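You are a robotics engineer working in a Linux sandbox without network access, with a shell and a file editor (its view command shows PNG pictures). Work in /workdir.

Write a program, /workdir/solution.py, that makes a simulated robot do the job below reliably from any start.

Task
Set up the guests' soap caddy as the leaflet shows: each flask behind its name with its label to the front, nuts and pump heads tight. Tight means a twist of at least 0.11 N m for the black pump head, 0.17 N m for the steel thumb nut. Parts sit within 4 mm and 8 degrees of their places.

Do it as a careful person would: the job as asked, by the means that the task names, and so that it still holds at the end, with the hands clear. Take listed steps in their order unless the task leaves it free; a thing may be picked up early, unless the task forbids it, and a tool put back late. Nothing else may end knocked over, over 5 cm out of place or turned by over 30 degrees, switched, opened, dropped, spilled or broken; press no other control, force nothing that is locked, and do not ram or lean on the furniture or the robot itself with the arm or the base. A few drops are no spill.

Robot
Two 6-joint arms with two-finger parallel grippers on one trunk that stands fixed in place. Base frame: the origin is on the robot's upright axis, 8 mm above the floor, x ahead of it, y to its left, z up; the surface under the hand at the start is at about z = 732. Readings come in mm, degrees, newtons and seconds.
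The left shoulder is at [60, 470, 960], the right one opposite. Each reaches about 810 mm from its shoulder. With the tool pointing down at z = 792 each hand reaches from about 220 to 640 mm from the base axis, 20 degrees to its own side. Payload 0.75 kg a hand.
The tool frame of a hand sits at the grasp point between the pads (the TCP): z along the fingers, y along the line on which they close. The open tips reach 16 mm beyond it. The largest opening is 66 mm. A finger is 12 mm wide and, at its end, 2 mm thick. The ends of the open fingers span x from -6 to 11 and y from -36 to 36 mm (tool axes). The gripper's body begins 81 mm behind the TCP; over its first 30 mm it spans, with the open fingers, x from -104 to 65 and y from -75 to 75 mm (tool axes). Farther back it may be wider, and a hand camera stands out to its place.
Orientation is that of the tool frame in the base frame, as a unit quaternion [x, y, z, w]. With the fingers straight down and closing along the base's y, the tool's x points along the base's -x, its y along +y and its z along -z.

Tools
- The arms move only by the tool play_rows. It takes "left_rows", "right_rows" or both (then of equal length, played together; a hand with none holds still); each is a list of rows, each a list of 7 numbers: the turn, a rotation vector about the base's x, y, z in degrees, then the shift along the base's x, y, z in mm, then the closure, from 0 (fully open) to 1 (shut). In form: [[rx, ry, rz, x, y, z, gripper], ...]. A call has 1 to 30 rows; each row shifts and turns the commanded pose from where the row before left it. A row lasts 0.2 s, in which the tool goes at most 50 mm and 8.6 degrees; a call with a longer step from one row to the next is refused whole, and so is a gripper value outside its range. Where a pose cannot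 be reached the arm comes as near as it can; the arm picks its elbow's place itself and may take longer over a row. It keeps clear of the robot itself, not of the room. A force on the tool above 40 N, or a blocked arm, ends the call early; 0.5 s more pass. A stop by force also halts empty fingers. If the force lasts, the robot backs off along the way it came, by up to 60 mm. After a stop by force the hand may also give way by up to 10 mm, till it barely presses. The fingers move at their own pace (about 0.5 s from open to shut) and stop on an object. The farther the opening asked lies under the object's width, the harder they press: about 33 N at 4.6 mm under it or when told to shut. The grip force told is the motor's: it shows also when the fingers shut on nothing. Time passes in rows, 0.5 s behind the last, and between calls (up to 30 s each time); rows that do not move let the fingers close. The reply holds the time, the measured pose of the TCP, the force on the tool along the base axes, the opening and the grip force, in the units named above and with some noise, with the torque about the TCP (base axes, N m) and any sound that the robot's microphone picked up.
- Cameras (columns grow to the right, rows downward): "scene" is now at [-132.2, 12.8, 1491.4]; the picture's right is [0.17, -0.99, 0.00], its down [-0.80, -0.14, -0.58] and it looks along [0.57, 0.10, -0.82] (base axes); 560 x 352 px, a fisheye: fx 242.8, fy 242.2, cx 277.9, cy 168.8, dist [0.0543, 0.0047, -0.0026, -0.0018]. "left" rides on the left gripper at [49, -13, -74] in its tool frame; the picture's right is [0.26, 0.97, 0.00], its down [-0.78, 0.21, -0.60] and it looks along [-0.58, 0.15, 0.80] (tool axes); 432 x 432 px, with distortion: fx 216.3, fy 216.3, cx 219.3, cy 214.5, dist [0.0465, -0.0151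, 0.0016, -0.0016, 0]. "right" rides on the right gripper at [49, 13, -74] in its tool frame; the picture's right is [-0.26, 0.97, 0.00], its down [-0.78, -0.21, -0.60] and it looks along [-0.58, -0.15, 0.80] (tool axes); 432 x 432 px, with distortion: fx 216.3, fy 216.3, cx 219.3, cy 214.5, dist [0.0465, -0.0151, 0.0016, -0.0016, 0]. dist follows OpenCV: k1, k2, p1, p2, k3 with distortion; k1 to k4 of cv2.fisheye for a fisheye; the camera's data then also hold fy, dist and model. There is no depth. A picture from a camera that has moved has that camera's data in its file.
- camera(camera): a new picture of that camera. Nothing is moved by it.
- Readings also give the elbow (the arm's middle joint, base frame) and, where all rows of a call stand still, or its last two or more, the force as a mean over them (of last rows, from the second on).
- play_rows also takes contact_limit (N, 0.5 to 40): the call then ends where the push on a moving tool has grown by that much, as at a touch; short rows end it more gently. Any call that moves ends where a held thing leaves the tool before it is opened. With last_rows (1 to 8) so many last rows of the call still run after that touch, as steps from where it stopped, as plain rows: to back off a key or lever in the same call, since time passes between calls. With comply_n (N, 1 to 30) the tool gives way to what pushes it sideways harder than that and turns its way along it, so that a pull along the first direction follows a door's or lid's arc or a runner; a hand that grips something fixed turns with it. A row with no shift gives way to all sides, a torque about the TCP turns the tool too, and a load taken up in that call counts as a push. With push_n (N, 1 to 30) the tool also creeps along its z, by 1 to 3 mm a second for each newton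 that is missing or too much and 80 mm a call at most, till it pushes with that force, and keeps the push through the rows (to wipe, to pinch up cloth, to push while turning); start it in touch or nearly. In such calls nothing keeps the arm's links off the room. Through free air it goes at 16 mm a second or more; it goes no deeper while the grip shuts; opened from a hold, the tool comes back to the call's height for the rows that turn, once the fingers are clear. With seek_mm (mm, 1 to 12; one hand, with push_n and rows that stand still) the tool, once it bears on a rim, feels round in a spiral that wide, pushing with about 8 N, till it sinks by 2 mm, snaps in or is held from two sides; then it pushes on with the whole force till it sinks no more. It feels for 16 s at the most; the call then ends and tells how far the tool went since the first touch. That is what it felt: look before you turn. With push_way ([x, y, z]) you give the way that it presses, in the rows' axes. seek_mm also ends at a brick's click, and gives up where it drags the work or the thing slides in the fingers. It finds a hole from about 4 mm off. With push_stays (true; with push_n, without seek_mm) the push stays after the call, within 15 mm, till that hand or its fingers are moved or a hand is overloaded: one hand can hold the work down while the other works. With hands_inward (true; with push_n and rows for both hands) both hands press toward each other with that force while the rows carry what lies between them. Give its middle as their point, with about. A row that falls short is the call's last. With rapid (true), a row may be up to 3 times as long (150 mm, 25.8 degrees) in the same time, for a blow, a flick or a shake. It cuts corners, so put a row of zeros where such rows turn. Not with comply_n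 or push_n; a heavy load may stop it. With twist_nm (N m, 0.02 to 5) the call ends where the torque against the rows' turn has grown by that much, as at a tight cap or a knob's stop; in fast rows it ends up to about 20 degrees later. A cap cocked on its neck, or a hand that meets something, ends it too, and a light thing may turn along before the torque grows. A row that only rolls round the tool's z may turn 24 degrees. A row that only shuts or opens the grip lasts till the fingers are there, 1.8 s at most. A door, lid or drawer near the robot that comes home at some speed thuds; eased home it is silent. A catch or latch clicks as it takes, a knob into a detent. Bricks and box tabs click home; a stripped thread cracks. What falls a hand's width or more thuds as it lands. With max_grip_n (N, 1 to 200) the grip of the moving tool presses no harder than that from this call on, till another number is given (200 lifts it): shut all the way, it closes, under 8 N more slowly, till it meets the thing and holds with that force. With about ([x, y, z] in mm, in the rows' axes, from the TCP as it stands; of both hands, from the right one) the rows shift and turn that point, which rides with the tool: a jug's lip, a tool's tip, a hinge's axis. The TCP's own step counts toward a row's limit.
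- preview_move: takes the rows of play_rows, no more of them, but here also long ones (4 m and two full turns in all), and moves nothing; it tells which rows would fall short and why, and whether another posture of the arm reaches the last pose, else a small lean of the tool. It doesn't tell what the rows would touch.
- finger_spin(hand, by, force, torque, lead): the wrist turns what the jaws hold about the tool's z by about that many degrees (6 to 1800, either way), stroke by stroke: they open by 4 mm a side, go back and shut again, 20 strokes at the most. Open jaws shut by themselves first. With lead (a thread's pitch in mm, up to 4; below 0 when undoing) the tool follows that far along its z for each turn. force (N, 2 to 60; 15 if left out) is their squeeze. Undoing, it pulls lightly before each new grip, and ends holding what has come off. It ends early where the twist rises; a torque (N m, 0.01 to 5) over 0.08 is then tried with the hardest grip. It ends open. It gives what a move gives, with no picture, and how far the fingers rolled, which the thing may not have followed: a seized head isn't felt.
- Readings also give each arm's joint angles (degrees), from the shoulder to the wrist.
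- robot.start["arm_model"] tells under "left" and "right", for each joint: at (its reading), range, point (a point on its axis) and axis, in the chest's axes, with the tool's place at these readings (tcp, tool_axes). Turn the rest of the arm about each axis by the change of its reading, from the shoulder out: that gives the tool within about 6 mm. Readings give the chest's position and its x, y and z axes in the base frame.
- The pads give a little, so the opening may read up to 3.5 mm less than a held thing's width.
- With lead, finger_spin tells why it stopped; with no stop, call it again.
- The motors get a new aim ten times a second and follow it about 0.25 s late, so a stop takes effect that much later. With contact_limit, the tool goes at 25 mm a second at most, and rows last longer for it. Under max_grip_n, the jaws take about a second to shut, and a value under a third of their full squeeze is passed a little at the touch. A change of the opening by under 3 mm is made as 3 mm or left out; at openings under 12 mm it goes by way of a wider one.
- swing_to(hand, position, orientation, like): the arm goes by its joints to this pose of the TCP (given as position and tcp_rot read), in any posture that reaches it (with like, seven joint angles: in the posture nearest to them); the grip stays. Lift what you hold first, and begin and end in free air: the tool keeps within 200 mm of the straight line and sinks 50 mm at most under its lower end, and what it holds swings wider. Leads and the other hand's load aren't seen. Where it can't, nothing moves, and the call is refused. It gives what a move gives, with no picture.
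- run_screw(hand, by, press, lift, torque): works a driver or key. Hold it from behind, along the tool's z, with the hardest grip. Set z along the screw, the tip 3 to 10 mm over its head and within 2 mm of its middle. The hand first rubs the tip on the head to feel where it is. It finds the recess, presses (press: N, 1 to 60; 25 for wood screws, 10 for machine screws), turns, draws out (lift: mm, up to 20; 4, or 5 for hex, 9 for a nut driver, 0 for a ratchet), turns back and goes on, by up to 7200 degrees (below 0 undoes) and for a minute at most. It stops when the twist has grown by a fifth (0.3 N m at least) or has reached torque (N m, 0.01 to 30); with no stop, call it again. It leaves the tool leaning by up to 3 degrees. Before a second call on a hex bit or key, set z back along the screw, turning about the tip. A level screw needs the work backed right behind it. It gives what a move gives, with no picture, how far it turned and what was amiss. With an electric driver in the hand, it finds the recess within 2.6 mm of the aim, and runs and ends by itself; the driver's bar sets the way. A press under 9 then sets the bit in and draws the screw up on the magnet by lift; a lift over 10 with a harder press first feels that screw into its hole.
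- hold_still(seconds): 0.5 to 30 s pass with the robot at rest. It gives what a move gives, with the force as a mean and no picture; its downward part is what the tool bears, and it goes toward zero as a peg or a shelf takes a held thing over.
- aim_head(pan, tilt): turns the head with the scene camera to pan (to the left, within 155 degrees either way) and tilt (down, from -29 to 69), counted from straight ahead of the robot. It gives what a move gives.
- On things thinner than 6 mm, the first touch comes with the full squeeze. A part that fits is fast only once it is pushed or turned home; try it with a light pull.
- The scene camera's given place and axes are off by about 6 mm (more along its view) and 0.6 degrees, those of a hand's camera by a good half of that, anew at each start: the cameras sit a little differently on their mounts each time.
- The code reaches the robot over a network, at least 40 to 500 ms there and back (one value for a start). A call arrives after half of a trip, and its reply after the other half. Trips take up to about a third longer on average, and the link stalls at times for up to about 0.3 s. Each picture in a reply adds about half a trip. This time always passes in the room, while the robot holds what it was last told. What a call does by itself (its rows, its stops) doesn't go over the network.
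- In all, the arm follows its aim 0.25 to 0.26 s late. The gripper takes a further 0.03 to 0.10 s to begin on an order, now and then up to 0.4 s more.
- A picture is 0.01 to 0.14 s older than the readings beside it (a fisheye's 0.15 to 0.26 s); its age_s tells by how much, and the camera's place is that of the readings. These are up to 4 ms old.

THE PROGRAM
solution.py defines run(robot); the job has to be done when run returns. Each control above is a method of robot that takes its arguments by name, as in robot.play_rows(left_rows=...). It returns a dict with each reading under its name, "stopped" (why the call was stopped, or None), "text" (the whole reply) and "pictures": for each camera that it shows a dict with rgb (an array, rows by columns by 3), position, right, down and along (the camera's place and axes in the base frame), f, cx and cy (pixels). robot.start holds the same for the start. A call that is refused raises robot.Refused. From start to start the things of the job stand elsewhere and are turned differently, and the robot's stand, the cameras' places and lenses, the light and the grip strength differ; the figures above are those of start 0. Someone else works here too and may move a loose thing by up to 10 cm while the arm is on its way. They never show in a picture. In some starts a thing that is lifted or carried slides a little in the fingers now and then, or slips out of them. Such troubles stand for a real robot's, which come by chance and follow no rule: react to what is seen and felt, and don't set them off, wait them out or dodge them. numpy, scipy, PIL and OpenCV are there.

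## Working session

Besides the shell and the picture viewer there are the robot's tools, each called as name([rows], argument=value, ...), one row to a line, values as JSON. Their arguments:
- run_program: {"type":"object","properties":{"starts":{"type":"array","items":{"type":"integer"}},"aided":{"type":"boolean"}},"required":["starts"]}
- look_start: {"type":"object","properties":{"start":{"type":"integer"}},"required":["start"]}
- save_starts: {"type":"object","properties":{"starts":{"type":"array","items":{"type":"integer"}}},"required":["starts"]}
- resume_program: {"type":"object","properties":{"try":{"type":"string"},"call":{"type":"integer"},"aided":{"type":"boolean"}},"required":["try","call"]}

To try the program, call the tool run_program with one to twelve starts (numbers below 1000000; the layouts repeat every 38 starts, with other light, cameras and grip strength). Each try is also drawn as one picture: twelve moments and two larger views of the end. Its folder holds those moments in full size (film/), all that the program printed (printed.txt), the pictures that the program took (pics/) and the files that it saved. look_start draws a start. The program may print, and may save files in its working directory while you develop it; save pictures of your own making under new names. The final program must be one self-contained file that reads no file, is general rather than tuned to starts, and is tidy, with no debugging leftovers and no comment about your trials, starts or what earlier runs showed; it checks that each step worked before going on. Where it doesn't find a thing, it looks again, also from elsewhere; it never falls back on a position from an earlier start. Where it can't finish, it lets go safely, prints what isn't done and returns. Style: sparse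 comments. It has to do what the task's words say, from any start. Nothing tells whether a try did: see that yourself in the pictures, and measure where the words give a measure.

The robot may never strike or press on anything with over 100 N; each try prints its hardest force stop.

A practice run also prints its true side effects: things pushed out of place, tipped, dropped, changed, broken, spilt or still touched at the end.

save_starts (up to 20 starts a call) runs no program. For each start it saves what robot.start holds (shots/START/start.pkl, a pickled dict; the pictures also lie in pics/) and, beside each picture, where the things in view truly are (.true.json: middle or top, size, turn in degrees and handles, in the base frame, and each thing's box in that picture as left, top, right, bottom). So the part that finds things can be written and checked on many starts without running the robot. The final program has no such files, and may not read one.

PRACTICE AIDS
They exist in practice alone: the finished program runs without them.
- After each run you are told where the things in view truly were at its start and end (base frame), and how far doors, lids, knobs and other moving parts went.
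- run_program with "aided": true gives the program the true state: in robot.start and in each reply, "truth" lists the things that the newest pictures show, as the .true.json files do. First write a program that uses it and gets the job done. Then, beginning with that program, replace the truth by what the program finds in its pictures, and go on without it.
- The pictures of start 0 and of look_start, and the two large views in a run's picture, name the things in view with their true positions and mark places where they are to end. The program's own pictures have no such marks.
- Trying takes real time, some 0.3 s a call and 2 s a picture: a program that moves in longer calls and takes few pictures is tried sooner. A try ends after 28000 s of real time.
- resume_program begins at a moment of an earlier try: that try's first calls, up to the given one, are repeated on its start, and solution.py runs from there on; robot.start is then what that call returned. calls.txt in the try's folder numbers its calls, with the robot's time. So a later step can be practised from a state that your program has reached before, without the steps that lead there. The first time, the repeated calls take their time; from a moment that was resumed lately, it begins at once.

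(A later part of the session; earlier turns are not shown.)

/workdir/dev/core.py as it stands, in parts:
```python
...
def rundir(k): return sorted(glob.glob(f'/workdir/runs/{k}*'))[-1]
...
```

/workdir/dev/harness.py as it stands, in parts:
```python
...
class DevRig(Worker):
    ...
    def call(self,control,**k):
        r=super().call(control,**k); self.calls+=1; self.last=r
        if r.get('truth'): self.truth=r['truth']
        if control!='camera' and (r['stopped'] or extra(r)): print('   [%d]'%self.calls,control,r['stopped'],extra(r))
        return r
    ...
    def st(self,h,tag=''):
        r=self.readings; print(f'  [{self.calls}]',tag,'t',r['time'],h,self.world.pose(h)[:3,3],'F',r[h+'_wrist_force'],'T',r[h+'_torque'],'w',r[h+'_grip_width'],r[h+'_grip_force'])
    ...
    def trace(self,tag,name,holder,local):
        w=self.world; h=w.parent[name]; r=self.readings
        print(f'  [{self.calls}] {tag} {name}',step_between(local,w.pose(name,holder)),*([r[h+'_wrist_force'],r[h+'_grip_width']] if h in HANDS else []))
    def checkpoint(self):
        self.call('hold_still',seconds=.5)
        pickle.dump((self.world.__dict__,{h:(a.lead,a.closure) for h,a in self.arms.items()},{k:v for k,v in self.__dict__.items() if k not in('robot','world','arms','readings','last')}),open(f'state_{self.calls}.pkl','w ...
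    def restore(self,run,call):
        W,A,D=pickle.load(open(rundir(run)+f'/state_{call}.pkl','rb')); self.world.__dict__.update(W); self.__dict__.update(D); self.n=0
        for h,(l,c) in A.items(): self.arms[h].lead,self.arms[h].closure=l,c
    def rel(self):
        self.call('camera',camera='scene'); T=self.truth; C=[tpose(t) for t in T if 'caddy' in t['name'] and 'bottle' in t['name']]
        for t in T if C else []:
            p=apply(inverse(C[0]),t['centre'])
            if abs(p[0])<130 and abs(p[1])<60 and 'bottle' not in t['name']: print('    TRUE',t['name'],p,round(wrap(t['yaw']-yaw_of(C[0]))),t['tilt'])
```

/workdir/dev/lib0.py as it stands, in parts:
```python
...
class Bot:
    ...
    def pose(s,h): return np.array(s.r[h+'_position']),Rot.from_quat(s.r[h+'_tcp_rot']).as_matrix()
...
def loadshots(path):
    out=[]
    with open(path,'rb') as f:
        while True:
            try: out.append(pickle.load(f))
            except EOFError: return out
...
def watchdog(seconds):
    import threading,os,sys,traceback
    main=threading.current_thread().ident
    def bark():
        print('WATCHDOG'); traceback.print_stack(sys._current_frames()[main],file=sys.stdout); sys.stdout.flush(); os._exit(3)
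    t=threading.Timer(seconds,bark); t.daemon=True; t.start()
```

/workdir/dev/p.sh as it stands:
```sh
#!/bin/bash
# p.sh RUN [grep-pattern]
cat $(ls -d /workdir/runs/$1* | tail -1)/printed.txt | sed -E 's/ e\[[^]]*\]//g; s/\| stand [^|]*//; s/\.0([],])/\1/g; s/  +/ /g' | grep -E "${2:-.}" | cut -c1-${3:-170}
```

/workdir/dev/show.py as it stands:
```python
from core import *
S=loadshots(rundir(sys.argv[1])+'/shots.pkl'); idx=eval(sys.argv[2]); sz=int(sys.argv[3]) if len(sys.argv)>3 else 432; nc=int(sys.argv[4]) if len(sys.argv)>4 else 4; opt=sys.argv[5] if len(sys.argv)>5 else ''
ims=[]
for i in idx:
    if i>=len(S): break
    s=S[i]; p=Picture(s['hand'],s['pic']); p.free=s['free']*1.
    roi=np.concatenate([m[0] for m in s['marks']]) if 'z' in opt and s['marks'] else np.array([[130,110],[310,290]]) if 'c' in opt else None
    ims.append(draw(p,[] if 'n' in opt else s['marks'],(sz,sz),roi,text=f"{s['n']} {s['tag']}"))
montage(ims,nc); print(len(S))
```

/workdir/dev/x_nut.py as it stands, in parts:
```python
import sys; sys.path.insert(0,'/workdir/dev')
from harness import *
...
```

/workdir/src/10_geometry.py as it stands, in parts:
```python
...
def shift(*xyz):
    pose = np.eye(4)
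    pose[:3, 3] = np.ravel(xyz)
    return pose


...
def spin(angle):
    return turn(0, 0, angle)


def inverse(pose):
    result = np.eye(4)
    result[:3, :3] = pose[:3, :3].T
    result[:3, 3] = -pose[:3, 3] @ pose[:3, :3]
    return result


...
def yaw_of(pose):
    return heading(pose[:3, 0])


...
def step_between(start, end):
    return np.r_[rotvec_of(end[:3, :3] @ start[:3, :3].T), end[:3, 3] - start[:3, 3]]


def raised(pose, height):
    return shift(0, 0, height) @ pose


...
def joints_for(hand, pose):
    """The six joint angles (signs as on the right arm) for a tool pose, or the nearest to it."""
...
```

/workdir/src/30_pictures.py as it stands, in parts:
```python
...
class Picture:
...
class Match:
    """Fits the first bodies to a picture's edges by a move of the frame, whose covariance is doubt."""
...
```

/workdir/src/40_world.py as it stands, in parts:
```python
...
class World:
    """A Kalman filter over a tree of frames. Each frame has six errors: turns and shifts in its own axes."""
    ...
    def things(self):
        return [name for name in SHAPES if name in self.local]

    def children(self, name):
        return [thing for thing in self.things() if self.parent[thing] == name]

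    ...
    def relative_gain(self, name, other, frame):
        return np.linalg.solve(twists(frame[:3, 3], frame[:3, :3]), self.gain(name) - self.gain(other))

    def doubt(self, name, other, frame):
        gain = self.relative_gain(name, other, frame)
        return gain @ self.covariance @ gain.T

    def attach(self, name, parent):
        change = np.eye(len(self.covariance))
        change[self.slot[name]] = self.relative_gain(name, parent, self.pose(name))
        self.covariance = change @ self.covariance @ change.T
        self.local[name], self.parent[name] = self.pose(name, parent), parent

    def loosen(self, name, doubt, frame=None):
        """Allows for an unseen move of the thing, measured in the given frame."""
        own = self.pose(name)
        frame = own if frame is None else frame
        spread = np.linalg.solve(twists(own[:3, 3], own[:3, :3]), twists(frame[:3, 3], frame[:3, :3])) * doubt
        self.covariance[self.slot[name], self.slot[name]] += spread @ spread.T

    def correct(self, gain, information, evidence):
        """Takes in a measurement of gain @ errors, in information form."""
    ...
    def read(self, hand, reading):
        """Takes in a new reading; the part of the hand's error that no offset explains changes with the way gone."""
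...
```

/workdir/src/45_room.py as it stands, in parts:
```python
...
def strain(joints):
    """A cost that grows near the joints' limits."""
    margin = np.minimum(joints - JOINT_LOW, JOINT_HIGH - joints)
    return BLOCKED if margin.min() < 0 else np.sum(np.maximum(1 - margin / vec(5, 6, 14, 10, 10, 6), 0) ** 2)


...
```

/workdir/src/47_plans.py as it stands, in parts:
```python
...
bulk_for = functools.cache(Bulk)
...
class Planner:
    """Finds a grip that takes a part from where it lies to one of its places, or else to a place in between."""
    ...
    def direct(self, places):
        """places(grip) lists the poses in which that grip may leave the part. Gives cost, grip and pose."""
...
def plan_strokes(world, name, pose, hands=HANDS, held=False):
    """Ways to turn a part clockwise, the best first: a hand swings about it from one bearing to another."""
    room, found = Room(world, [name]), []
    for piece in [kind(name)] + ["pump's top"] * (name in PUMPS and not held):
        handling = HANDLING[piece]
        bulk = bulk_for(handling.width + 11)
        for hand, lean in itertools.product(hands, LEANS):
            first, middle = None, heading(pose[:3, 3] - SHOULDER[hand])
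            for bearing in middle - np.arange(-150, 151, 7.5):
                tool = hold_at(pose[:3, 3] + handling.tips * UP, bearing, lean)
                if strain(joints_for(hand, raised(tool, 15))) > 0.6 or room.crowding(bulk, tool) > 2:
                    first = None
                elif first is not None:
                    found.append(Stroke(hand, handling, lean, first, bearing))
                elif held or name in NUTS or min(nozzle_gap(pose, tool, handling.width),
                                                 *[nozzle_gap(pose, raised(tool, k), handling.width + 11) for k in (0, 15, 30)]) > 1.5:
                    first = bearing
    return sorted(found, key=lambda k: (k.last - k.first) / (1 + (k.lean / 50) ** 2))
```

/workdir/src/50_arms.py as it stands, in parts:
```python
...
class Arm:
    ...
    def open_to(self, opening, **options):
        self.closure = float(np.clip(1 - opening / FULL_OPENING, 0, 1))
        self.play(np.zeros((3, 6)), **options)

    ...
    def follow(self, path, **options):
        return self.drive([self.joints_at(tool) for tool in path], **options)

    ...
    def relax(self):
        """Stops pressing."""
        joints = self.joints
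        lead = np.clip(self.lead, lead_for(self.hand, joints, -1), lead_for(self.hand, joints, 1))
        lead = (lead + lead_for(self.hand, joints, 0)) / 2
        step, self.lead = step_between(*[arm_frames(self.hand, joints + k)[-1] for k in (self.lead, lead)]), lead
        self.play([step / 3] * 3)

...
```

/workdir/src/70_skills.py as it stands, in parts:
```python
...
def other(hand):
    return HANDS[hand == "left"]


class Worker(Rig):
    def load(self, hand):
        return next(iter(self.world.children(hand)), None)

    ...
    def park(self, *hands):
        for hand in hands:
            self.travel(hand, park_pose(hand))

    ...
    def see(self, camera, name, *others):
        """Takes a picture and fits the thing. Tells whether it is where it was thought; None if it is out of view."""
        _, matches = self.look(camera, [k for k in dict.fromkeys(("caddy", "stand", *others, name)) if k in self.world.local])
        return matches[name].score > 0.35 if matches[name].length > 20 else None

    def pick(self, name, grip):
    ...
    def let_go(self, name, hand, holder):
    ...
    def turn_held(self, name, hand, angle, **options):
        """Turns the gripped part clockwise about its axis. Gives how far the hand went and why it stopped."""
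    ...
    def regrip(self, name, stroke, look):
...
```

```bash
cd /workdir; cat > solution.py <<'E'
import sys; sys.path.insert(0,'/workdir/dev')
from harness import *
def run(robot):
    watchdog(900)
    rig=DevRig(robot); w=rig.world; rig.restore('021',258)
    def tr(name):
        rig.call('camera',camera='scene'); p=w.pose(name)[:2,3]; return [(t['centre'],t['yaw'],t['tilt']) for t in rig.truth if norm(p-t['centre'][:2])<15 and 'plate' not in t['name'] or 'bottle' in t['name']]
    for name,loc in((PUMPS[0],shift(0,ROW,144)),):
        C=w.pose('caddy')
        c,g,place=Planner(w,name).direct(lambda g:[C@loc@spin(y) for y in range(0,360,15)]); print('==',name,c,g.hand,g.lean); h=g.hand; a=rig.arms[h]
        rig.pick(name,g); print('held',step_between(inverse(g.tool),w.local[name]),a.opening)
        rig.put(name,h,'caddy',inverse(C)@place); print(tr(name)); rig.checkpoint()
        rig.let_go(name,h,'caddy'); print(tr(name))
        for k in HANDS: rig.see(k,name)
        rig.trace('left',name,'caddy',loc); rig.park(other(h),h); rig.rel(); rig.checkpoint()
        h='left'; a=rig.arms[h]
        for i in range(12):
            S=plan_strokes(w,name,w.pose(name),[h])[0]; print(S[1].width,S.lean,S.first,S.last)
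            a.open_to(S.handling.width+11)
            rig.regrip(name,S,False); w.attach(name,h); rig.st(h,'gripped')
            t,s=rig.turn_held(name,h,S.first-S.last,twist_nm=.08); rig.st(h,'turn'); print(round(t),tr(name))
            if s: break
            a.relax(); w.attach(name,'caddy'); w.loosen(name,(1,1,3,.7,.7,1)); a.open_to(S.handling.width+11); rig.trace('after',name,'caddy',loc)
        rig.checkpoint()
        for i in range(10):
            t,s=rig.turn_held(name,h,5); rig.st(h,'more'); print(round(t),tr(name))
        rig.let_go(name,h,'caddy'); rig.park(h); rig.rel()
E
```

```text
(no output)
```

resume_program(try="021_start34", call=258, aided=true)

```text
start 34: the program ran to its end; ended at 685 s after 159 calls; force stops 1, the hardest at 40 N; side effects: none; picture: runs/023_start34/film.png
truly, at the start (base frame, mm): black bottle caddy middle [417.0, 27.0, 810.0], turned -89.0 degrees; steel drip dish middle [554.0, 308.0, 744.0], turned 65.0 degrees; teal shampoo flask middle [431.0, 326.0, 808.0], turned -109.0 degrees; pink conditioner flask middle [525.0, 449.0, 808.0], turned -116.0 degrees; orange shower gel flask middle [331.0, 259.0, 808.0], turned 41.0 degrees; silver lock plate middle [239.0, 15.0, 754.0], turned -93.0 degrees; steel thumb nut middle [443.0, -138.0, 745.0], turned -40.0 degrees; steel thumb nut middle [347.0, -292.0, 745.0], turned -5.0 degrees; black pump head middle [426.0, -210.0, 826.0], turned -86.0 degrees; black pump head middle [430.0, -271.0, 826.0], turned -86.0 degrees; black pump head middle [434.0, -333.0, 826.0], turned -86.0 degrees; grey drying stand middle [437.0, -271.0, 794.0], turned -86.0 degrees; grey plate rest middle [239.0, 15.0, 744.0], turned -93.0 degrees
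truly, at the end (base frame, mm): black bottle caddy middle [418.0, 27.0, 810.0], turned -89.0 degrees; steel drip dish middle [386.0, 28.0, 754.0], turned -89.0 degrees; teal shampoo flask middle [441.0, 90.0, 818.0], turned -89.0 degrees; pink conditioner flask middle [447.0, 27.0, 835.0], turned -89.0 degrees; orange shower gel flask middle [444.0, -34.0, 818.0], turned -89.0 degrees; silver lock plate middle [451.0, 27.0, 890.0], turned 91.0 degrees; steel thumb nut middle [443.0, -138.0, 745.0], turned -40.0 degrees; steel thumb nut middle [347.0, -292.0, 745.0], turned -5.0 degrees; black pump head middle [445.0, 31.0, 870.0], turned -135.0 degrees; black pump head middle [429.0, -273.0, 826.0], turned -85.0 degrees; black pump head middle [434.0, -335.0, 826.0], turned -85.0 degrees; grey drying stand middle [436.0, -273.0, 794.0], turned -85.0 degrees
 32.8
8 [([418.0, 27.0, 810.0], -89.0, 0), ([444.0, 27.0, 821.0], -88.0, 1), ([437.0, 27.0, 856.0], -87.0, 1)]
CHECKPOINT 392 656.9
  [393] more t 658.2 left [450.5  28.  914.5] F [11.0, -12.4, -1.5] T [0.42, 0.22, 0.04] w 17.5 33.3
5 [([418.0, 27.0, 810.0], -89.0, 0), ([444.0, 27.0, 821.0], -89.0, 1), ([438.0, 27.0, 856.0], -92.0, 1)]
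  [395] more t 659.9 left [451.1  27.  916.9] F [7.4, -9.7, -2.7] T [0.38, 0.13, 0.04] w 17.5 32.8
5 [([418.0, 27.0, 810.0], -89.0, 0), ([444.0, 27.0, 824.0], -89.0, 1), ([438.0, 27.0, 859.0], -96.0, 1)]
  [397] more t 661.5 left [451.9  25.6 918.5] F [9.5, -12.0, -1.5] T [0.39, 0.11, 0.05] w 17.5 33.4
5 [([418.0, 27.0, 810.0], -89.0, 0), ([444.0, 26.0, 826.0], -89.0, 2), ([438.0, 27.0, 860.0], -101.0, 2)]
  [399] more t 663.1 left [451.9  24.7 920.9] F [7.0, -9.3, -2.0] T [0.3, 0.17, 0.05] w 17.5 32.8
5 [([418.0, 27.0, 810.0], -89.0, 0), ([444.0, 26.0, 828.0], -89.0, 2), ([438.0, 27.0, 862.0], -106.0, 2)]
  [401] more t 664.7 left [452.3  23.9 922.5] F [8.2, -10.0, -2.0] T [0.42, -0.04, 0.04] w 17.5 33.1
5 [([418.0, 27.0, 810.0], -89.0, 0), ([444.0, 26.0, 829.0], -89.0, 2), ([438.0, 28.0, 864.0], -111.0, 2)]
  [403] more t 666.4 left [452.2  23.3 922.4] F [6.5, -8.9, -4.5] T [0.31, -0.12, 0.03] w 17.5 33.3
5 [([418.0, 27.0, 810.0], -89.0, 0), ([444.0, 26.0, 830.0], -89.0, 2), ([439.0, 28.0, 864.0], -116.0, 2)]
  [405] more t 668.0 left [452.   22.8 922.5] F [9.6, -11.8, -2.6] T [0.51, 0.0, 0.06] w 17.5 33.6
5 [([418.0, 27.0, 810.0], -89.0, 0), ([444.0, 26.0, 830.0], -89.0, 2), ([439.0, 29.0, 864.0], -121.0, 2)]
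  [407] more t 669.6 left [452.   22.6 922.6] F [-1.4, 0.3, -6.4] T [0.26, -0.28, 0.03] w 17.5 32.9
5 [([418.0, 27.0, 810.0], -89.0, 0), ([444.0, 26.0, 830.0], -89.0, 2), ([439.0, 29.0, 864.0], -126.0, 2)]
  [409] more t 671.5 left [453.8  22.4 927. ] F [0.6, 1.1, -6.0] T [0.12, -0.12, 0.01] w 17.5 32.8
5 [([418.0, 27.0, 810.0], -89.0, 0), ([445.0, 26.0, 834.0], -89.0, 3), ([441.0, 30.0, 869.0], -130.0, 3)]
  [411] more t 673.1 left [458.5  19.2 935.5] F [-8.6, 11.7, -4.2] T [0.4, 0.08, 0.02] w 17.5 33.1
4 [([418.0, 27.0, 810.0], -89.0, 0), ([447.0, 25.0, 843.0], -89.0, 4), ([445.0, 28.0, 877.0], -135.0, 4)]
    TRUE steel drip dish [ -1.6 -32.   17. ] 0 0
    TRUE teal shampoo flask [-62.6  24.1  81. ] 0 0
    TRUE pink conditioner flask [ 0.5 29.  98. ] 0 5
    TRUE orange shower gel flask [61.4 24.9 81. ] 0 0
    TRUE silver lock plate [  0.6  33.  153. ] -180 11
    TRUE black pump head [ -3.5  27.1 133. ] -46 5
```

```bash
cd /workdir; dev/p.sh 023 | head -130
```

```text
== first pump 0.5625 right 30
#0 [261] right stand 0.73/349/3.7 | first 0.78/255/1.3
#1 [265] right stand 0.70/455/1.2 | first 0.75/346/0.7
#2 [267] right stand 0.71/738/3.3 | first 0.60/482/3.0
#3 [270] right stand 0.75/262/3.3 | first 0.73/478/1.6
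held [-0.5 0.3 -0.3 0.5 0.5 -0.1] 30.8
#4 [274] right plate 0.69/373/2.4 | teal f 0.53/144/3.1 | pink f 0.63/100/1.8 | first 0.66/518/1.9
#5 [275] left caddy 0.57/135/2.4 | plate 0.72/492/3.2 | teal f 0.58/180/2.6 | pink f 0.67/201/1.4 | orange 0.51/219/1.4 | first 0.23/248/1.6
#6 [277] right plate 0.71/430/0.6 | teal f 0.55/165/0.9 | pink f 0.65/120/0.7 | first 0.72/513/0.6
#7 [278] left caddy 0.55/145/1.4 | plate 0.74/466/1.7 | teal f 0.57/172/1.1 | pink f 0.68/194/0.7 | orange 0.51/225/1.2 | first 0.23/250/0.4
#8 [282] right caddy 0.55/315/1.5 | plate 0.75/730/2.6 | teal f 0.57/234/1.6 | pink f 0.59/264/1.9 | orange 0.62/165/1.5 | first 0.67/318/0.6
#9 [283] left caddy 0.52/140/0.8 | plate 0.76/460/0.7 | teal f 0.60/174/0.6 | pink f 0.66/177/0.8 | orange 0.51/198/0.8 | first 0.68/51/0.2
#10 [291] right caddy 0.53/380/1.4 | plate 0.77/723/1.9 | teal f 0.59/207/1.3 | pink f 0.57/246/0.8 | orange 0.63/171/1.3 | first 0.68/339/0.9
#11 [292] left caddy 0.53/135/0.3 | plate 0.75/452/0.7 | teal f 0.60/177/0.5 | pink f 0.72/162/0.6 | orange 0.48/188/0.5 | first 0.77/58/0.8
 [301] lowered first pump [ 0.5 0.6 0.3 -1.3 1.6 6. ] [-2.9, -3.2, 7.9] 30.8
 [303] lowered first pump [ 0.3 0.5 0.1 -1.5 1.7 -0.5] [-1.3, 0, 7] 30.8
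[([417, 27, 810], -89, 0), ([444, 29, 818], -89, 1), ([442, 22, 856], -15, 1)]
CHECKPOINT 305 498.9
[([417, 27, 810], -89, 0), ([443, 28, 818], -89, 0), ([441, 22, 856], -15, 0)]
#12 [310] left caddy 0.63/145/1.0 | first 0.78/174/1.7
#13 [311] right caddy 0.59/65/1.9 | first 0.65/274/1.9
 [311] left first pump [ 0.3 0.3 74. -0.8 0.1 -0.5]
 TRUE steel drip dish [ -1.5 -31. 17. ] 0 0
 TRUE teal shampoo flask [-62.6 25.1 81. ] -1 0
 TRUE pink conditioner flask [-0.5 26. 81. ] 0 0
 TRUE orange shower gel flask [61.5 25.9 81. ] 0 0
 TRUE silver lock plate [ -0.5 26. 134. ] -179 0
 TRUE black pump head [ 5.4 23.9 119. ] 74 0
CHECKPOINT 315 517.3
31.5 20 -56.39622583913623 -123.89622583913624
#14 [318] left caddy 0.35/510/0.8 | plate 0.71/539/4.0 | first 0.69/273/4.3
 [321] gripped t 529.1 left [444.2 29.4 898.2] F [-0.3, 1, 1.8] T [-0.01, -0.17, 0.02] w 31.1 32.9
 [322] turn t 533.2 left [445.3 28.3 897.5] F [-11.8, 10, -0.6] T [-0.05, -0.09, 0.11] w 31.1 33.2
67 [([417, 27, 810], -89, 0), ([443, 27, 819], -91, 1), ([436, 26, 856], -83, 1)]
 [325] after first pump [-0.1 0.3 6.5 1.2 0.8 2.2]
31.5 20 26.09655345203396 -123.90344654796604
#15 [329] left caddy 0.64/465/1.7 | plate 0.70/645/2.7 | first 0.72/234/2.9
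 [338] gripped t 559.7 left [442.5 28.4 901.7] F [1.4, -0.5, 1] T [0.15, 0.17, 0.05] w 31.1 33.0
 [339] turn t 565.2 left [444.8 28.9 900.4] F [-10.2, 10.2, 0] T [-0.18, -0.18, 0.08] w 31.1 32.9
150 [([417, 27, 810], -89, 0), ([443, 28, 819], -91, 1), ([449, 32, 855], 128, 1)]
 [342] after first pump [ 0.3 -0.9 -144.4 0.3 -0.1 3.6]
31.5 10 18.57419103380969 -116.42580896619032
#16 [346] left caddy 0.54/795/1.3 | plate 0.69/728/4.3 | first 0.76/226/3.7
 [350] play_rows None ['left hand out of reach, approached as far as the arm can: row 1 (row 1: the arm is stretched; short by 11.0 mm and 1.0 degrees)']
 [358] gripped t 595.2 left [444. 30.1 897.9] F [-1.1, 1.1, 1.5] T [0.1, -0.05, 0] w 31.1 33.4
 [359] turn t 601.6 left [443.4 26.1 897. ] F [-11.1, 11, -0.2] T [0, -0.16, 0.05] w 31.1 33.2
135 [([417, 27, 810], -89, 0), ([443, 27, 818], -91, 1), ([442, 20, 854], -7, 1)]
 [362] after first pump [-0.6 0.8 81.4 0.9 -1.3 2.8]
31.5 20 -49.04957908442831 -124.0495790844283
#17 [366] left caddy 0.33/415/1.7 | plate 0.71/627/2.7 | first 0.73/266/3.8
 [369] gripped t 618.9 left [442.2 28.5 897. ] F [2.1, -2.8, 4.3] T [0.2, 0.24, 0] w 31.1 33.1
 [370] turn t 623.2 left [442.9 29.8 895.6] F [-7.1, 7.3, 0.6] T [-0.19, -0.1, 0.04] w 31.1 33.2
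75 [([417, 27, 810], -89, 0), ([442, 28, 818], -91, 0), ([435, 27, 853], -81, 0)]
 [373] after first pump [-0.4 -0.5 7.8 -1.4 -1.1 -2.8]
31.5 10 18.613142133729582 -116.38685786627042
#18 [377] left caddy 0.50/810/1.3 | plate 0.69/743/2.2 | first 0.77/190/1.8
 [388] play_rows stopped in row 3 (left hand): the force on the tool passed its limit at 40 N (the readings are from after the stop); the commanded pose is now the measur
 [389] gripped t 653.9 left [450.1 29.7 911.7] F [-5.1, 6.6, 0.6] T [-0.06, -0.05, -0.02] w 17.5 33.1
 [390] play_rows stopped in row 3 (left hand): the torque grew by the amount asked; the commanded pose is now the measured one []
 [390] turn t 655.4 left [450.2 29.2 914.6] F [-9, 11.2, -4.1] T [0, -0.11, -0.1] w 17.5 32.8
8 [([418, 27, 810], -89, 0), ([444, 27, 821], -88, 1), ([437, 27, 856], -87, 1)]
CHECKPOINT 392 656.9
 [393] more t 658.2 left [450.5 28. 914.5] F [11, -12.4, -1.5] T [0.42, 0.22, 0.04] w 17.5 33.3
5 [([418, 27, 810], -89, 0), ([444, 27, 821], -89, 1), ([438, 27, 856], -92, 1)]
 [395] more t 659.9 left [451.1 27. 916.9] F [7.4, -9.7, -2.7] T [0.38, 0.13, 0.04] w 17.5 32.8
5 [([418, 27, 810], -89, 0), ([444, 27, 824], -89, 1), ([438, 27, 859], -96, 1)]
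 [397] more t 661.5 left [451.9 25.6 918.5] F [9.5, -12, -1.5] T [0.39, 0.11, 0.05] w 17.5 33.4
5 [([418, 27, 810], -89, 0), ([444, 26, 826], -89, 2), ([438, 27, 860], -101, 2)]
 [399] more t 663.1 left [451.9 24.7 920.9] F [7, -9.3, -2] T [0.3, 0.17, 0.05] w 17.5 32.8
5 [([418, 27, 810], -89, 0), ([444, 26, 828], -89, 2), ([438, 27, 862], -106, 2)]
 [401] more t 664.7 left [452.3 23.9 922.5] F [8.2, -10, -2] T [0.42, -0.04, 0.04] w 17.5 33.1
5 [([418, 27, 810], -89, 0), ([444, 26, 829], -89, 2), ([438, 28, 864], -111, 2)]
 [403] more t 666.4 left [452.2 23.3 922.4] F [6.5, -8.9, -4.5] T [0.31, -0.12, 0.03] w 17.5 33.3
5 [([418, 27, 810], -89, 0), ([444, 26, 830], -89, 2), ([439, 28, 864], -116, 2)]
 [405] more t 668.0 left [452. 22.8 922.5] F [9.6, -11.8, -2.6] T [0.51, 0, 0.06] w 17.5 33.6
5 [([418, 27, 810], -89, 0), ([444, 26, 830], -89, 2), ([439, 29, 864], -121, 2)]
 [407] more t 669.6 left [452. 22.6 922.6] F [-1.4, 0.3, -6.4] T [0.26, -0.28, 0.03] w 17.5 32.9
5 [([418, 27, 810], -89, 0), ([444, 26, 830], -89, 2), ([439, 29, 864], -126, 2)]
 [409] more t 671.5 left [453.8 22.4 927. ] F [0.6, 1.1, -6] T [0.12, -0.12, 0.01] w 17.5 32.8
5 [([418, 27, 810], -89, 0), ([445, 26, 834], -89, 3), ([441, 30, 869], -130, 3)]
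 [411] more t 673.1 left [458.5 19.2 935.5] F [-8.6, 11.7, -4.2] T [0.4, 0.08, 0.02] w 17.5 33.1
4 [([418, 27, 810], -89, 0), ([447, 25, 843], -89, 4), ([445, 28, 877], -135, 4)]
 TRUE steel drip dish [ -1.6 -32. 17. ] 0 0
 TRUE teal shampoo flask [-62.6 24.1 81. ] 0 0
 TRUE pink conditioner flask [ 0.5 29. 98. ] 0 5
 TRUE orange shower gel flask [61.4 24.9 81. ] 0 0
 TRUE silver lock plate [ 0.6 33. 153. ] -180 11
 TRUE black pump head [ -3.5 27.1 133. ] -46 5
```

```bash
cd /workdir; sed -n 115,135p runs/023_start34/calls.txt | cut -c1-420; grep -n "^3[78][0-9]" runs/023_start34/calls.txt | head -3 | cut -c1-100; timeout 100 python dev/show.py 023 "[4,5,14,15,16,17,18,12]" 400 4
```

```text
115 194.0 s play_rows
116 194.2 s camera
117 195.7 s play_rows
118 195.9 s camera
119 197.4 s play_rows
120 198.7 s play_rows
121 199.1 s camera
122 200.7 s play_rows
123 203.1 s play_rows
124 203.3 s camera
125 210.0 s play_rows
126 211.5 s play_rows
127 218.4 s play_rows
128 219.3 s play_rows
129 219.5 s camera
130 220.0 s camera
131 221.5 s play_rows
132 221.7 s camera
133 222.1 s camera
134 223.7 s play_rows
135 225.0 s play_rows
370:370 623.2 s play_rows
371:371 623.4 s camera
372:372 624.8 s play_rows
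19
```

View /workdir/pics/m.png

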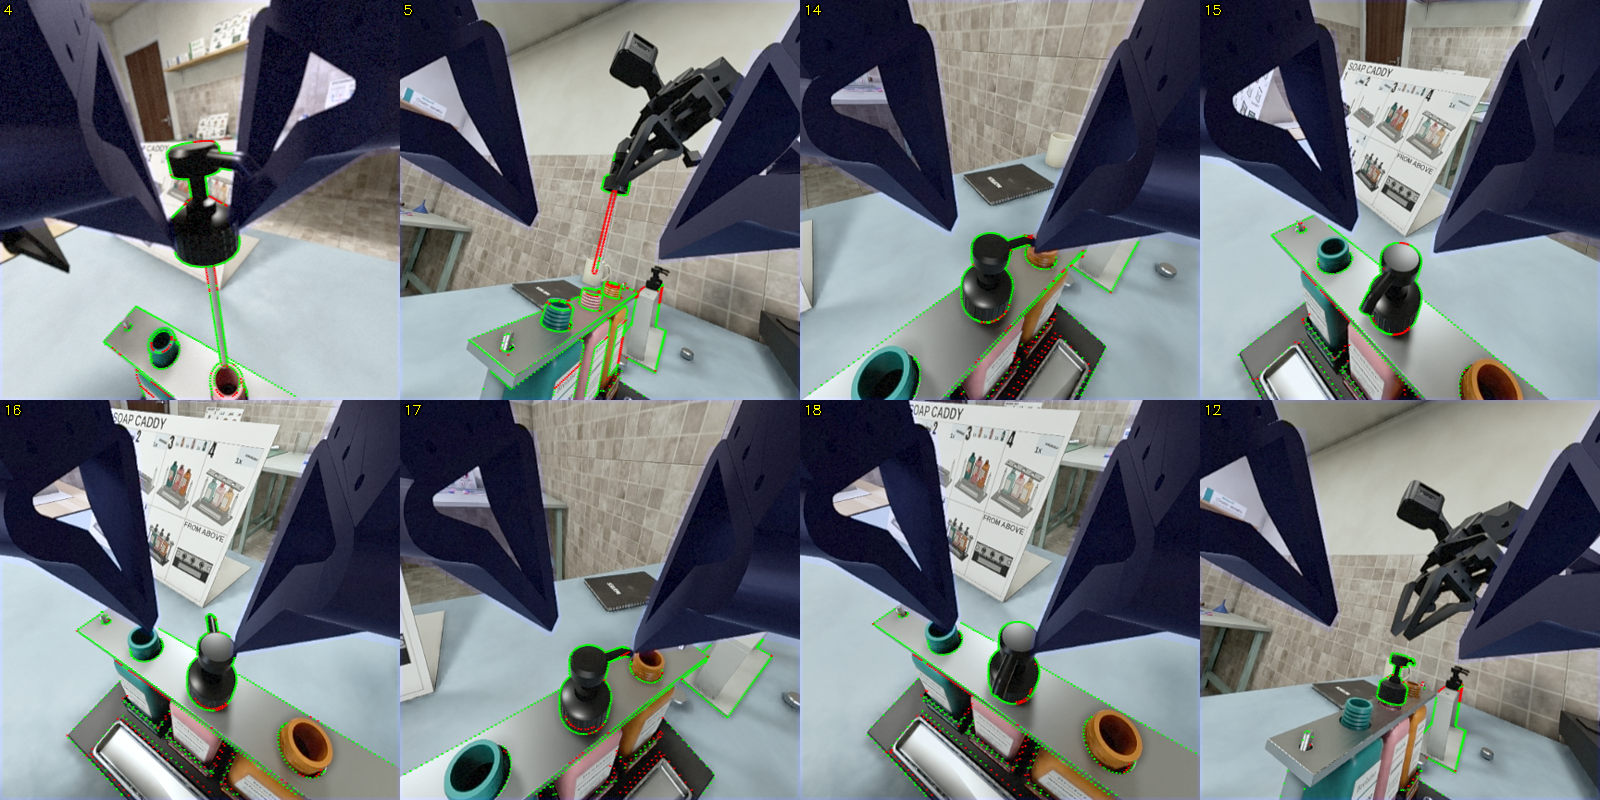

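```bash
cd /workdir; cat > dev/t_inn.py <<'E'
from core import *
S=loadshots(rundir('023')+'/shots.pkl')
for order in (['plate'],['plate',*FLASKS,'caddy']):
  W,A,D=pickle.load(open(rundir('023')+'/state_315.pkl','rb')); w=World(); w.__dict__.update(W)
  for k in w.children('caddy'): print(k,step_between(np.eye(4),w.local[k]))
  for s in S[14:19]:
    h=s['hand']; p=Picture(h,s['pic']); p.free=s['free'].astype(np.float32); w.read(h,p.pose@inverse(CAMERA_MOUNT[h]))
    w.local[PUMPS[0]]=shift(0,ROW,142)@spin(yaw_of(inverse(s['poses']['caddy'])@s['poses'][PUMPS[0]]))
    print('q',joints_for(h,w.reading[h]))
    for n in order:
        p.pose=w.pose(h+' camera'); b0=w.pose(h,'plate')
        bodies=[(SHAPES[k],w.pose(k)) for k in sorted(w.things(),key=lambda k:k!=n)]
        sd=np.sqrt(np.diag(w.doubt(h,n,shift(w.pose(h)[:3,3]))))
        m=Match(p,bodies,w.pose(n),w.doubt(n,h+' camera',w.pose(n)))
        if m.score>.35: w.correct(w.relative_gain(n,h+' camera',w.pose(n)),m.information,m.evidence)
        R=w.pose('plate'); print('  ',n[:5],f'{m.score:.2f} {m.surprise:.1f}',step_between(R@b0,R@w.pose(h,'plate')),sd,w.offsets[h])
E
timeout 300 python dev/t_inn.py
```

```text
dish [  2.7   0.1   0.1   0.4 -30.8   8.2]
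plate [ -0.2   0.4 179.9   0.9  24.4 130.2]
teal flask [  0.1   0.5  -0.7 -62.8  25.2   8.1]
pink flask [-0.1  0.1  0.1 -0.4 25.2  9.2]
orange flask [-0.3  0.4 -0.2 61.3 24.8  8.6]
first pump [  0.3   0.3  74.   -0.8  25.3 143.5]
q [-47.9  35.9  59.9  -2.2  66.6  10. ]
   plate 0.71 2.7 [ 0.3 -0.1 -0.4 -0.8 -1.   0.3] [0.3 0.3 0.3 0.9 0.9 0.9] [ 0.1  0.  -0.9 -0.7 -1.4 -0.2]
q [-55.3  50.7  32.4  21.   94.7 -79.2]
   plate 0.71 1.8 [-0.3 -0.1 -0.3 -0.3  0.7 -0.1] [0.3 0.3 0.2 0.9 0.9 0.8] [ 0.1  0.1 -0.9 -0.7 -1.4 -0.2]
q [-52.   49.9  32.5  10.8  96.1 -69.3]
   plate 0.70 2.5 [-0.  -0.  -0.  -0.8  0.9 -0.2] [0.2 0.3 0.2 0.5 0.5 0.5] [ 0.1  0.1 -0.9 -0.7 -1.4 -0.2]
q [-49.   35.6  59.7   0.9  66.3   0.1]
   plate 0.75 2.1 [ 0.1 -0.1 -0.1 -1.5 -0.3  0.5] [0.2 0.3 0.2 0.8 0.8 0.8] [ 0.   0.1 -0.9 -0.7 -1.4 -0.2]
q [-51.8  50.9  32.4  10.2  95.9 -68.8]
   plate 0.68 1.9 [-0.1 -0.1  0.  -0.1  1.4 -0.2] [0.2 0.3 0.2 0.8 0.8 0.8] [ 0.1  0.1 -0.9 -0.7 -1.4 -0.2]
dish [  2.7   0.1   0.1   0.4 -30.8   8.2]
plate [ -0.2   0.4 179.9   0.9  24.4 130.2]
teal flask [  0.1   0.5  -0.7 -62.8  25.2   8.1]
pink flask [-0.1  0.1  0.1 -0.4 25.2  9.2]
orange flask [-0.3  0.4 -0.2 61.3 24.8  8.6]
first pump [  0.3   0.3  74.   -0.8  25.3 143.5]
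q [-47.9  35.9  59.9  -2.2  66.6  10. ]
   plate 0.71 2.7 [ 0.3 -0.1 -0.4 -0.8 -1.   0.3] [0.3 0.3 0.3 0.9 0.9 0.9] [ 0.1  0.  -0.9 -0.7 -1.4 -0.2]
   teal  0.71 4.7 [ 0.5  0.4  0.1  0.4 -1.   0.5] [0.2 0.2 0.2 0.4 0.4 0.4] [ 0.   0.1 -0.9 -0.7 -1.4 -0.2]
   pink  0.72 5.4 [-0.  -0.7 -0.1 -0.7  0.  -0.6] [0.2 0.2 0.2 0.3 0.3 0.3] [ 0.   0.1 -0.9 -0.7 -1.4 -0.1]
   orang 0.72 1.9 [ 0.1  0.   0.1  0.1 -0.1 -0. ] [0.2 0.1 0.2 0.3 0.3 0.3] [ 0.   0.1 -0.9 -0.7 -1.4 -0.2]
   caddy 0.31 4.6 [0. 0. 0. 0. 0. 0.] [0.1 0.1 0.1 0.2 0.2 0.3] [ 0.   0.1 -0.9 -0.7 -1.4 -0.2]
q [-55.3  50.7  32.4  21.   94.7 -79.2]
   plate 0.70 2.3 [-0.4 -0.2 -0.2 -0.3  1.  -0.2] [0.2 0.3 0.2 0.8 0.9 0.8] [ 0.   0.1 -0.9 -0.7 -1.4 -0.2]
   teal  0.68 3.2 [ 0.  -0.4 -0.  -0.6 -0.1  0.2] [0.2 0.2 0.2 0.4 0.4 0.4] [-0.   0.2 -0.9 -0.7 -1.4 -0.2]
   pink  0.67 3.7 [ 0.2 -0.1  0.2 -0.  -0.3 -0.2] [0.2 0.1 0.2 0.2 0.3 0.3] [-0.   0.2 -0.9 -0.7 -1.4 -0.2]
   orang 0.45 3.3 [-0.3  0.1 -0.   0.2  0.6  0.2] [0.1 0.1 0.2 0.3 0.3 0.3] [-0.   0.1 -0.9 -0.7 -1.4 -0.2]
   caddy 0.68 2.0 [ 0.2  0.   0.1  0.  -0.3 -0. ] [0.1 0.1 0.1 0.2 0.2 0.2] [-0.   0.1 -0.9 -0.7 -1.4 -0.2]
q [-52.   49.9  32.5  10.8  96.1 -69.3]
   plate 0.70 2.8 [-0.   0.1 -0.1 -0.8  0.8 -0.3] [0.2 0.2 0.2 0.5 0.5 0.5] [-0.   0.1 -0.9 -0.7 -1.4 -0.2]
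   teal  0.67 4.8 [ 0.  -0.3 -0.1 -0.1 -0.4 -0.6] [0.2 0.2 0.2 0.3 0.3 0.3] [-0.   0.1 -0.9 -0.7 -1.4 -0.2]
   pink  0.64 3.2 [ 0.1 -0.1  0.1 -0.1 -0.2 -0.1] [0.1 0.1 0.2 0.2 0.3 0.3] [-0.   0.2 -0.9 -0.7 -1.4 -0.2]
   orang 0.55 4.7 [-0.1  0.2  0.   0.2  0.2  0.3] [0.1 0.1 0.2 0.3 0.3 0.3] [-0.   0.2 -0.9 -0.7 -1.4 -0.2]
   caddy 0.57 2.2 [ 0.1  0.1  0.   0.1 -0.1  0.1] [0.1 0.1 0.1 0.2 0.2 0.2] [-0.   0.2 -0.9 -0.7 -1.4 -0.2]
q [-49.   35.6  59.7   0.9  66.3   0.1]
   plate 0.74 2.3 [ 0.3 -0.1 -0.2 -1.3  0.3  0.5] [0.2 0.3 0.2 0.8 0.8 0.8] [-0.1  0.2 -0.9 -0.6 -1.4 -0.2]
   teal  0.43 3.7 [ 0.2  0.3 -0.1  0.5 -0.5 -0. ] [0.2 0.2 0.2 0.4 0.3 0.4] [-0.1  0.2 -0.9 -0.6 -1.4 -0.3]
   pink  0.60 5.7 [-0.1 -0.8 -0.1 -0.8  0.2 -0.6] [0.2 0.2 0.2 0.3 0.3 0.3] [-0.1  0.2 -0.9 -0.6 -1.4 -0.2]
   orang 0.71 2.6 [-0.   0.1  0.   0.3  0.1 -0.2] [0.2 0.1 0.2 0.3 0.3 0.3] [-0.1  0.2 -0.9 -0.6 -1.4 -0.2]
   caddy 0.30 2.8 [0. 0. 0. 0. 0. 0.] [0.1 0.1 0.1 0.2 0.3 0.3] [-0.1  0.2 -0.9 -0.6 -1.4 -0.2]
q [-51.8  50.9  32.4  10.2  95.9 -68.8]
   plate 0.67 2.5 [-0.2 -0.2  0.2  0.1  1.5 -0.1] [0.2 0.3 0.2 0.8 0.8 0.8] [-0.   0.2 -0.9 -0.6 -1.4 -0.3]
   teal  0.74 3.6 [ 0.1 -0.3  0.  -0.1 -0.4 -0.6] [0.2 0.2 0.2 0.3 0.4 0.3] [-0.   0.2 -0.9 -0.6 -1.4 -0.3]
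   pink  0.74 2.0 [ 0.   0.1 -0.   0.1  0.1 -0.1] [0.2 0.1 0.2 0.2 0.3 0.3] [-0.   0.2 -0.9 -0.6 -1.4 -0.3]
   orang 0.72 5.6 [-0.3  0.1 -0.1  0.   0.3  0.9] [0.1 0.1 0.2 0.2 0.3 0.3] [-0.   0.2 -0.9 -0.6 -1.4 -0.2]
   caddy 0.52 1.1 [ 0.1 -0.   0.  -0.  -0.1  0. ] [0.1 0.1 0.1 0.2 0.2 0.2] [-0.   0.2 -0.9 -0.6 -1.4 -0.2]
```

```bash
cd /workdir; python - <<'E'
import re
p='src/47_plans.py'; s=open(p).read()
s=s.replace('''        bulk = bulk_for(handling.width + 11)
''','''        bulk, over = bulk_for(handling.width + 11), CORNERS[name][-1, 2] + 6 - handling.tips
''').replace("strain(joints_for(hand, raised(tool, 15))) > 0.6 or","max(strain(joints_for(hand, raised(tool, k))) for k in (0, over)) > 0.9 or")
open(p,'w').write(s)
p='src/70_skills.py'; s=open(p).read()
s=s.replace('''dict.fromkeys(("caddy", "stand", *others, name))''','''dict.fromkeys(("plate" if self.world.parent.get("plate") == "caddy" else "caddy", "stand", *others, name))''')
open(p,'w').write(s)
E
cat > solution.py <<'E'
import sys; sys.path.insert(0,'/workdir/dev')
from harness import *
def run(robot):
    watchdog(900)
    rig=DevRig(robot); w=rig.world; rig.restore('023',315)
    def tr(name):
        rig.call('camera',camera='scene'); p=w.pose(name)[:2,3]; return [(t['centre'],t['yaw'],t['tilt']) for t in rig.truth if norm(p-t['centre'][:2])<15 and 'plate' not in t['name'] or 'bottle' in t['name']]
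    name,loc=PUMPS[0],shift(0,ROW,144)
    h='left'; a=rig.arms[h]
    for i in range(14):
        S=[k for k in plan_strokes(w,name,w.pose(name),[h]) if (k.handling.width<25)==(i in(1,3)) and (k.lean>=38 or i not in (2,3))][0]; print(S[1].width,S.lean,S.first,S.last)
        a.open_to(S.handling.width+11)
        rig.regrip(name,S,False); rig.st(h,'gripped'); rig.trace('seen',name,'caddy',loc)
        if abs(a.opening-S.handling.width)>3: return
        t,s=rig.turn_held(name,h,S.first-S.last,twist_nm=.08); rig.st(h,'turn'); print(round(t),tr(name))
        w.local[name]=w.local[name]@shift(0,0,-t/120)@spin(-t); w.loosen(name,(.5,.5,3,.7,.7,.3))
        if s: break
        a.open_to(S.handling.width+11)
    rig.checkpoint()
    for i in range(10):
        t,s=rig.turn_held(name,h,5); rig.st(h,'more'); print(round(t),tr(name))
    a.open_to(45); a.follow([raised(a.tool,50)]); rig.see(h,name); rig.trace('seen',name,'caddy',loc); rig.rel()
E
```

```text
(no output)
```

resume_program(try="023_start34", call=315, aided=true)

```text
start 34: the program ran to its end; ended at 731 s after 116 calls; force stops 0; side effects: none; picture: runs/024_start34/film.png
truly, at the start (base frame, mm): black bottle caddy middle [417.0, 27.0, 810.0], turned -89.0 degrees; steel drip dish middle [554.0, 308.0, 744.0], turned 65.0 degrees; teal shampoo flask middle [431.0, 326.0, 808.0], turned -109.0 degrees; pink conditioner flask middle [525.0, 449.0, 808.0], turned -116.0 degrees; orange shower gel flask middle [331.0, 259.0, 808.0], turned 41.0 degrees; silver lock plate middle [239.0, 15.0, 754.0], turned -93.0 degrees; steel thumb nut middle [443.0, -138.0, 745.0], turned -40.0 degrees; steel thumb nut middle [347.0, -292.0, 745.0], turned -5.0 degrees; black pump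 head middle [426.0, -210.0, 826.0], turned -86.0 degrees; black pump head middle [430.0, -271.0, 826.0], turned -86.0 degrees; black pump head middle [434.0, -333.0, 826.0], turned -86.0 degrees; grey drying stand middle [437.0, -271.0, 794.0], turned -86.0 degrees; grey plate rest middle [239.0, 15.0, 744.0], turned -93.0 degrees
truly, at the end (base frame, mm): black bottle caddy middle [417.0, 27.0, 810.0], turned -89.0 degrees; steel drip dish middle [386.0, 28.0, 754.0], turned -89.0 degrees; teal shampoo flask middle [441.0, 90.0, 818.0], turned -90.0 degrees; pink conditioner flask middle [442.0, 28.0, 818.0], turned -90.0 degrees; orange shower gel flask middle [444.0, -34.0, 818.0], turned -89.0 degrees; silver lock plate middle [443.0, 28.0, 871.0], turned 91.0 degrees; steel thumb nut middle [443.0, -138.0, 745.0], turned -40.0 degrees; steel thumb nut middle [347.0, -292.0, 745.0], turned -5.0 degrees; black pump head middle [440.0, 21.0, 850.0], turned -16.0 degrees; black pump head middle [429.0, -273.0, 826.0], turned -85.0 degrees; black pump head middle [434.0, -335.0, 826.0], turned -85.0 degrees; grey plate rest middle [239.0, 15.0, 744.0], turned -93.0 degrees; grey drying stand middle [436.0, -273.0, 794.0], turned -85.0 degrees
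2 left [444.4  27.4 895.7] F [6.1, -8.2, -3.7] T [0.32, 0.16, 0.18] w 31.1 33.0
5 [([417.0, 27.0, 810.0], -89.0, 0), ([443.0, 27.0, 820.0], -91.0, 1), ([443.0, 20.0, 852.0], -3.0, 1)]
  [410] more t 713.0 left [445.4  27.1 895.7] F [5.2, -5.0, -4.7] T [0.2, 0.0, 0.19] w 31.1 32.5
5 [([417.0, 27.0, 810.0], -89.0, 0), ([443.0, 27.0, 820.0], -91.0, 1), ([443.0, 20.0, 852.0], -7.0, 1)]
  [412] more t 714.6 left [446.4  27.3 897.2] F [-8.4, 9.2, -4.7] T [0.34, -0.01, 0.2] w 31.1 33.0
5 [([417.0, 27.0, 810.0], -89.0, 0), ([444.0, 27.0, 821.0], -91.0, 1), ([443.0, 20.0, 853.0], -12.0, 1)]
  [414] more t 716.2 left [447.2  26.9 897.8] F [-8.3, 10.0, -3.8] T [0.19, -0.21, 0.19] w 31.1 32.8
5 [([417.0, 27.0, 810.0], -89.0, 0), ([444.0, 27.0, 822.0], -91.0, 2), ([443.0, 20.0, 854.0], -17.0, 2)]
  [416] more t 717.9 left [447.9  26.6 898. ] F [-10.5, 9.5, -5.5] T [0.2, -0.35, 0.37] w 31.3 32.7
4 [([417.0, 27.0, 810.0], -89.0, 0), ([444.0, 27.0, 822.0], -91.0, 2), ([443.0, 20.0, 854.0], -18.0, 2)]
  [418] more t 719.5 left [448.4  25.9 897.9] F [-10.3, 9.8, -5.4] T [0.15, -0.38, 0.36] w 31.3 32.8
5 [([417.0, 27.0, 810.0], -89.0, 0), ([444.0, 27.0, 823.0], -91.0, 2), ([443.0, 20.0, 855.0], -18.0, 2)]
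  [420] more t 721.1 left [448.8  24.9 898.6] F [-10.9, 8.8, -5.2] T [0.07, -0.38, 0.19] w 31.1 32.9
5 [([417.0, 27.0, 810.0], -89.0, 0), ([444.0, 27.0, 823.0], -91.0, 2), ([443.0, 20.0, 855.0], -17.0, 2)]
  [422] more t 722.7 left [449.   23.9 899.8] F [-11.4, 7.9, -5.2] T [0.14, -0.43, 0.3] w 30.6 33.4
5 [([417.0, 27.0, 810.0], -89.0, 0), ([444.0, 27.0, 824.0], -91.0, 2), ([443.0, 21.0, 856.0], -18.0, 2)]
  [424] more t 724.3 left [449.6  23.1 900.1] F [-11.7, 8.9, -5.8] T [0.17, -0.61, 0.43] w 30.8 33.4
5 [([418.0, 27.0, 810.0], -89.0, 0), ([444.0, 28.0, 825.0], -91.0, 2), ([443.0, 21.0, 857.0], -18.0, 2)]
  [426] more t 726.0 left [449.2  21.3 902.3] F [-13.0, 9.4, -6.3] T [-0.02, -0.49, 0.15] w 30.8 32.9
5 [([417.0, 27.0, 810.0], -89.0, 0), ([444.0, 27.0, 827.0], -91.0, 2), ([443.0, 20.0, 859.0], -17.0, 2)]
#7 [430] left  plate 0.77/416/1.2 | stand 0.76/177/0.4 | first  0.62/240/1.5 e[19.9  1.   1.8  0.2]
  [430] seen first pump [ 0.  -0.4 92.7  0.1 -1.7 -5. ]
    TRUE steel drip dish [ -1.5 -31.   17. ] 0 0
    TRUE teal shampoo flask [-62.6  25.1  81. ] -1 0
    TRUE pink conditioner flask [-0.6 25.  81. ] -1 0
    TRUE orange shower gel flask [61.5 25.9 81. ] 0 0
    TRUE silver lock plate [ -0.5  26.  134. ] -180 0
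    TRUE black pump head [  6.4  22.9 113. ] 73 0
```

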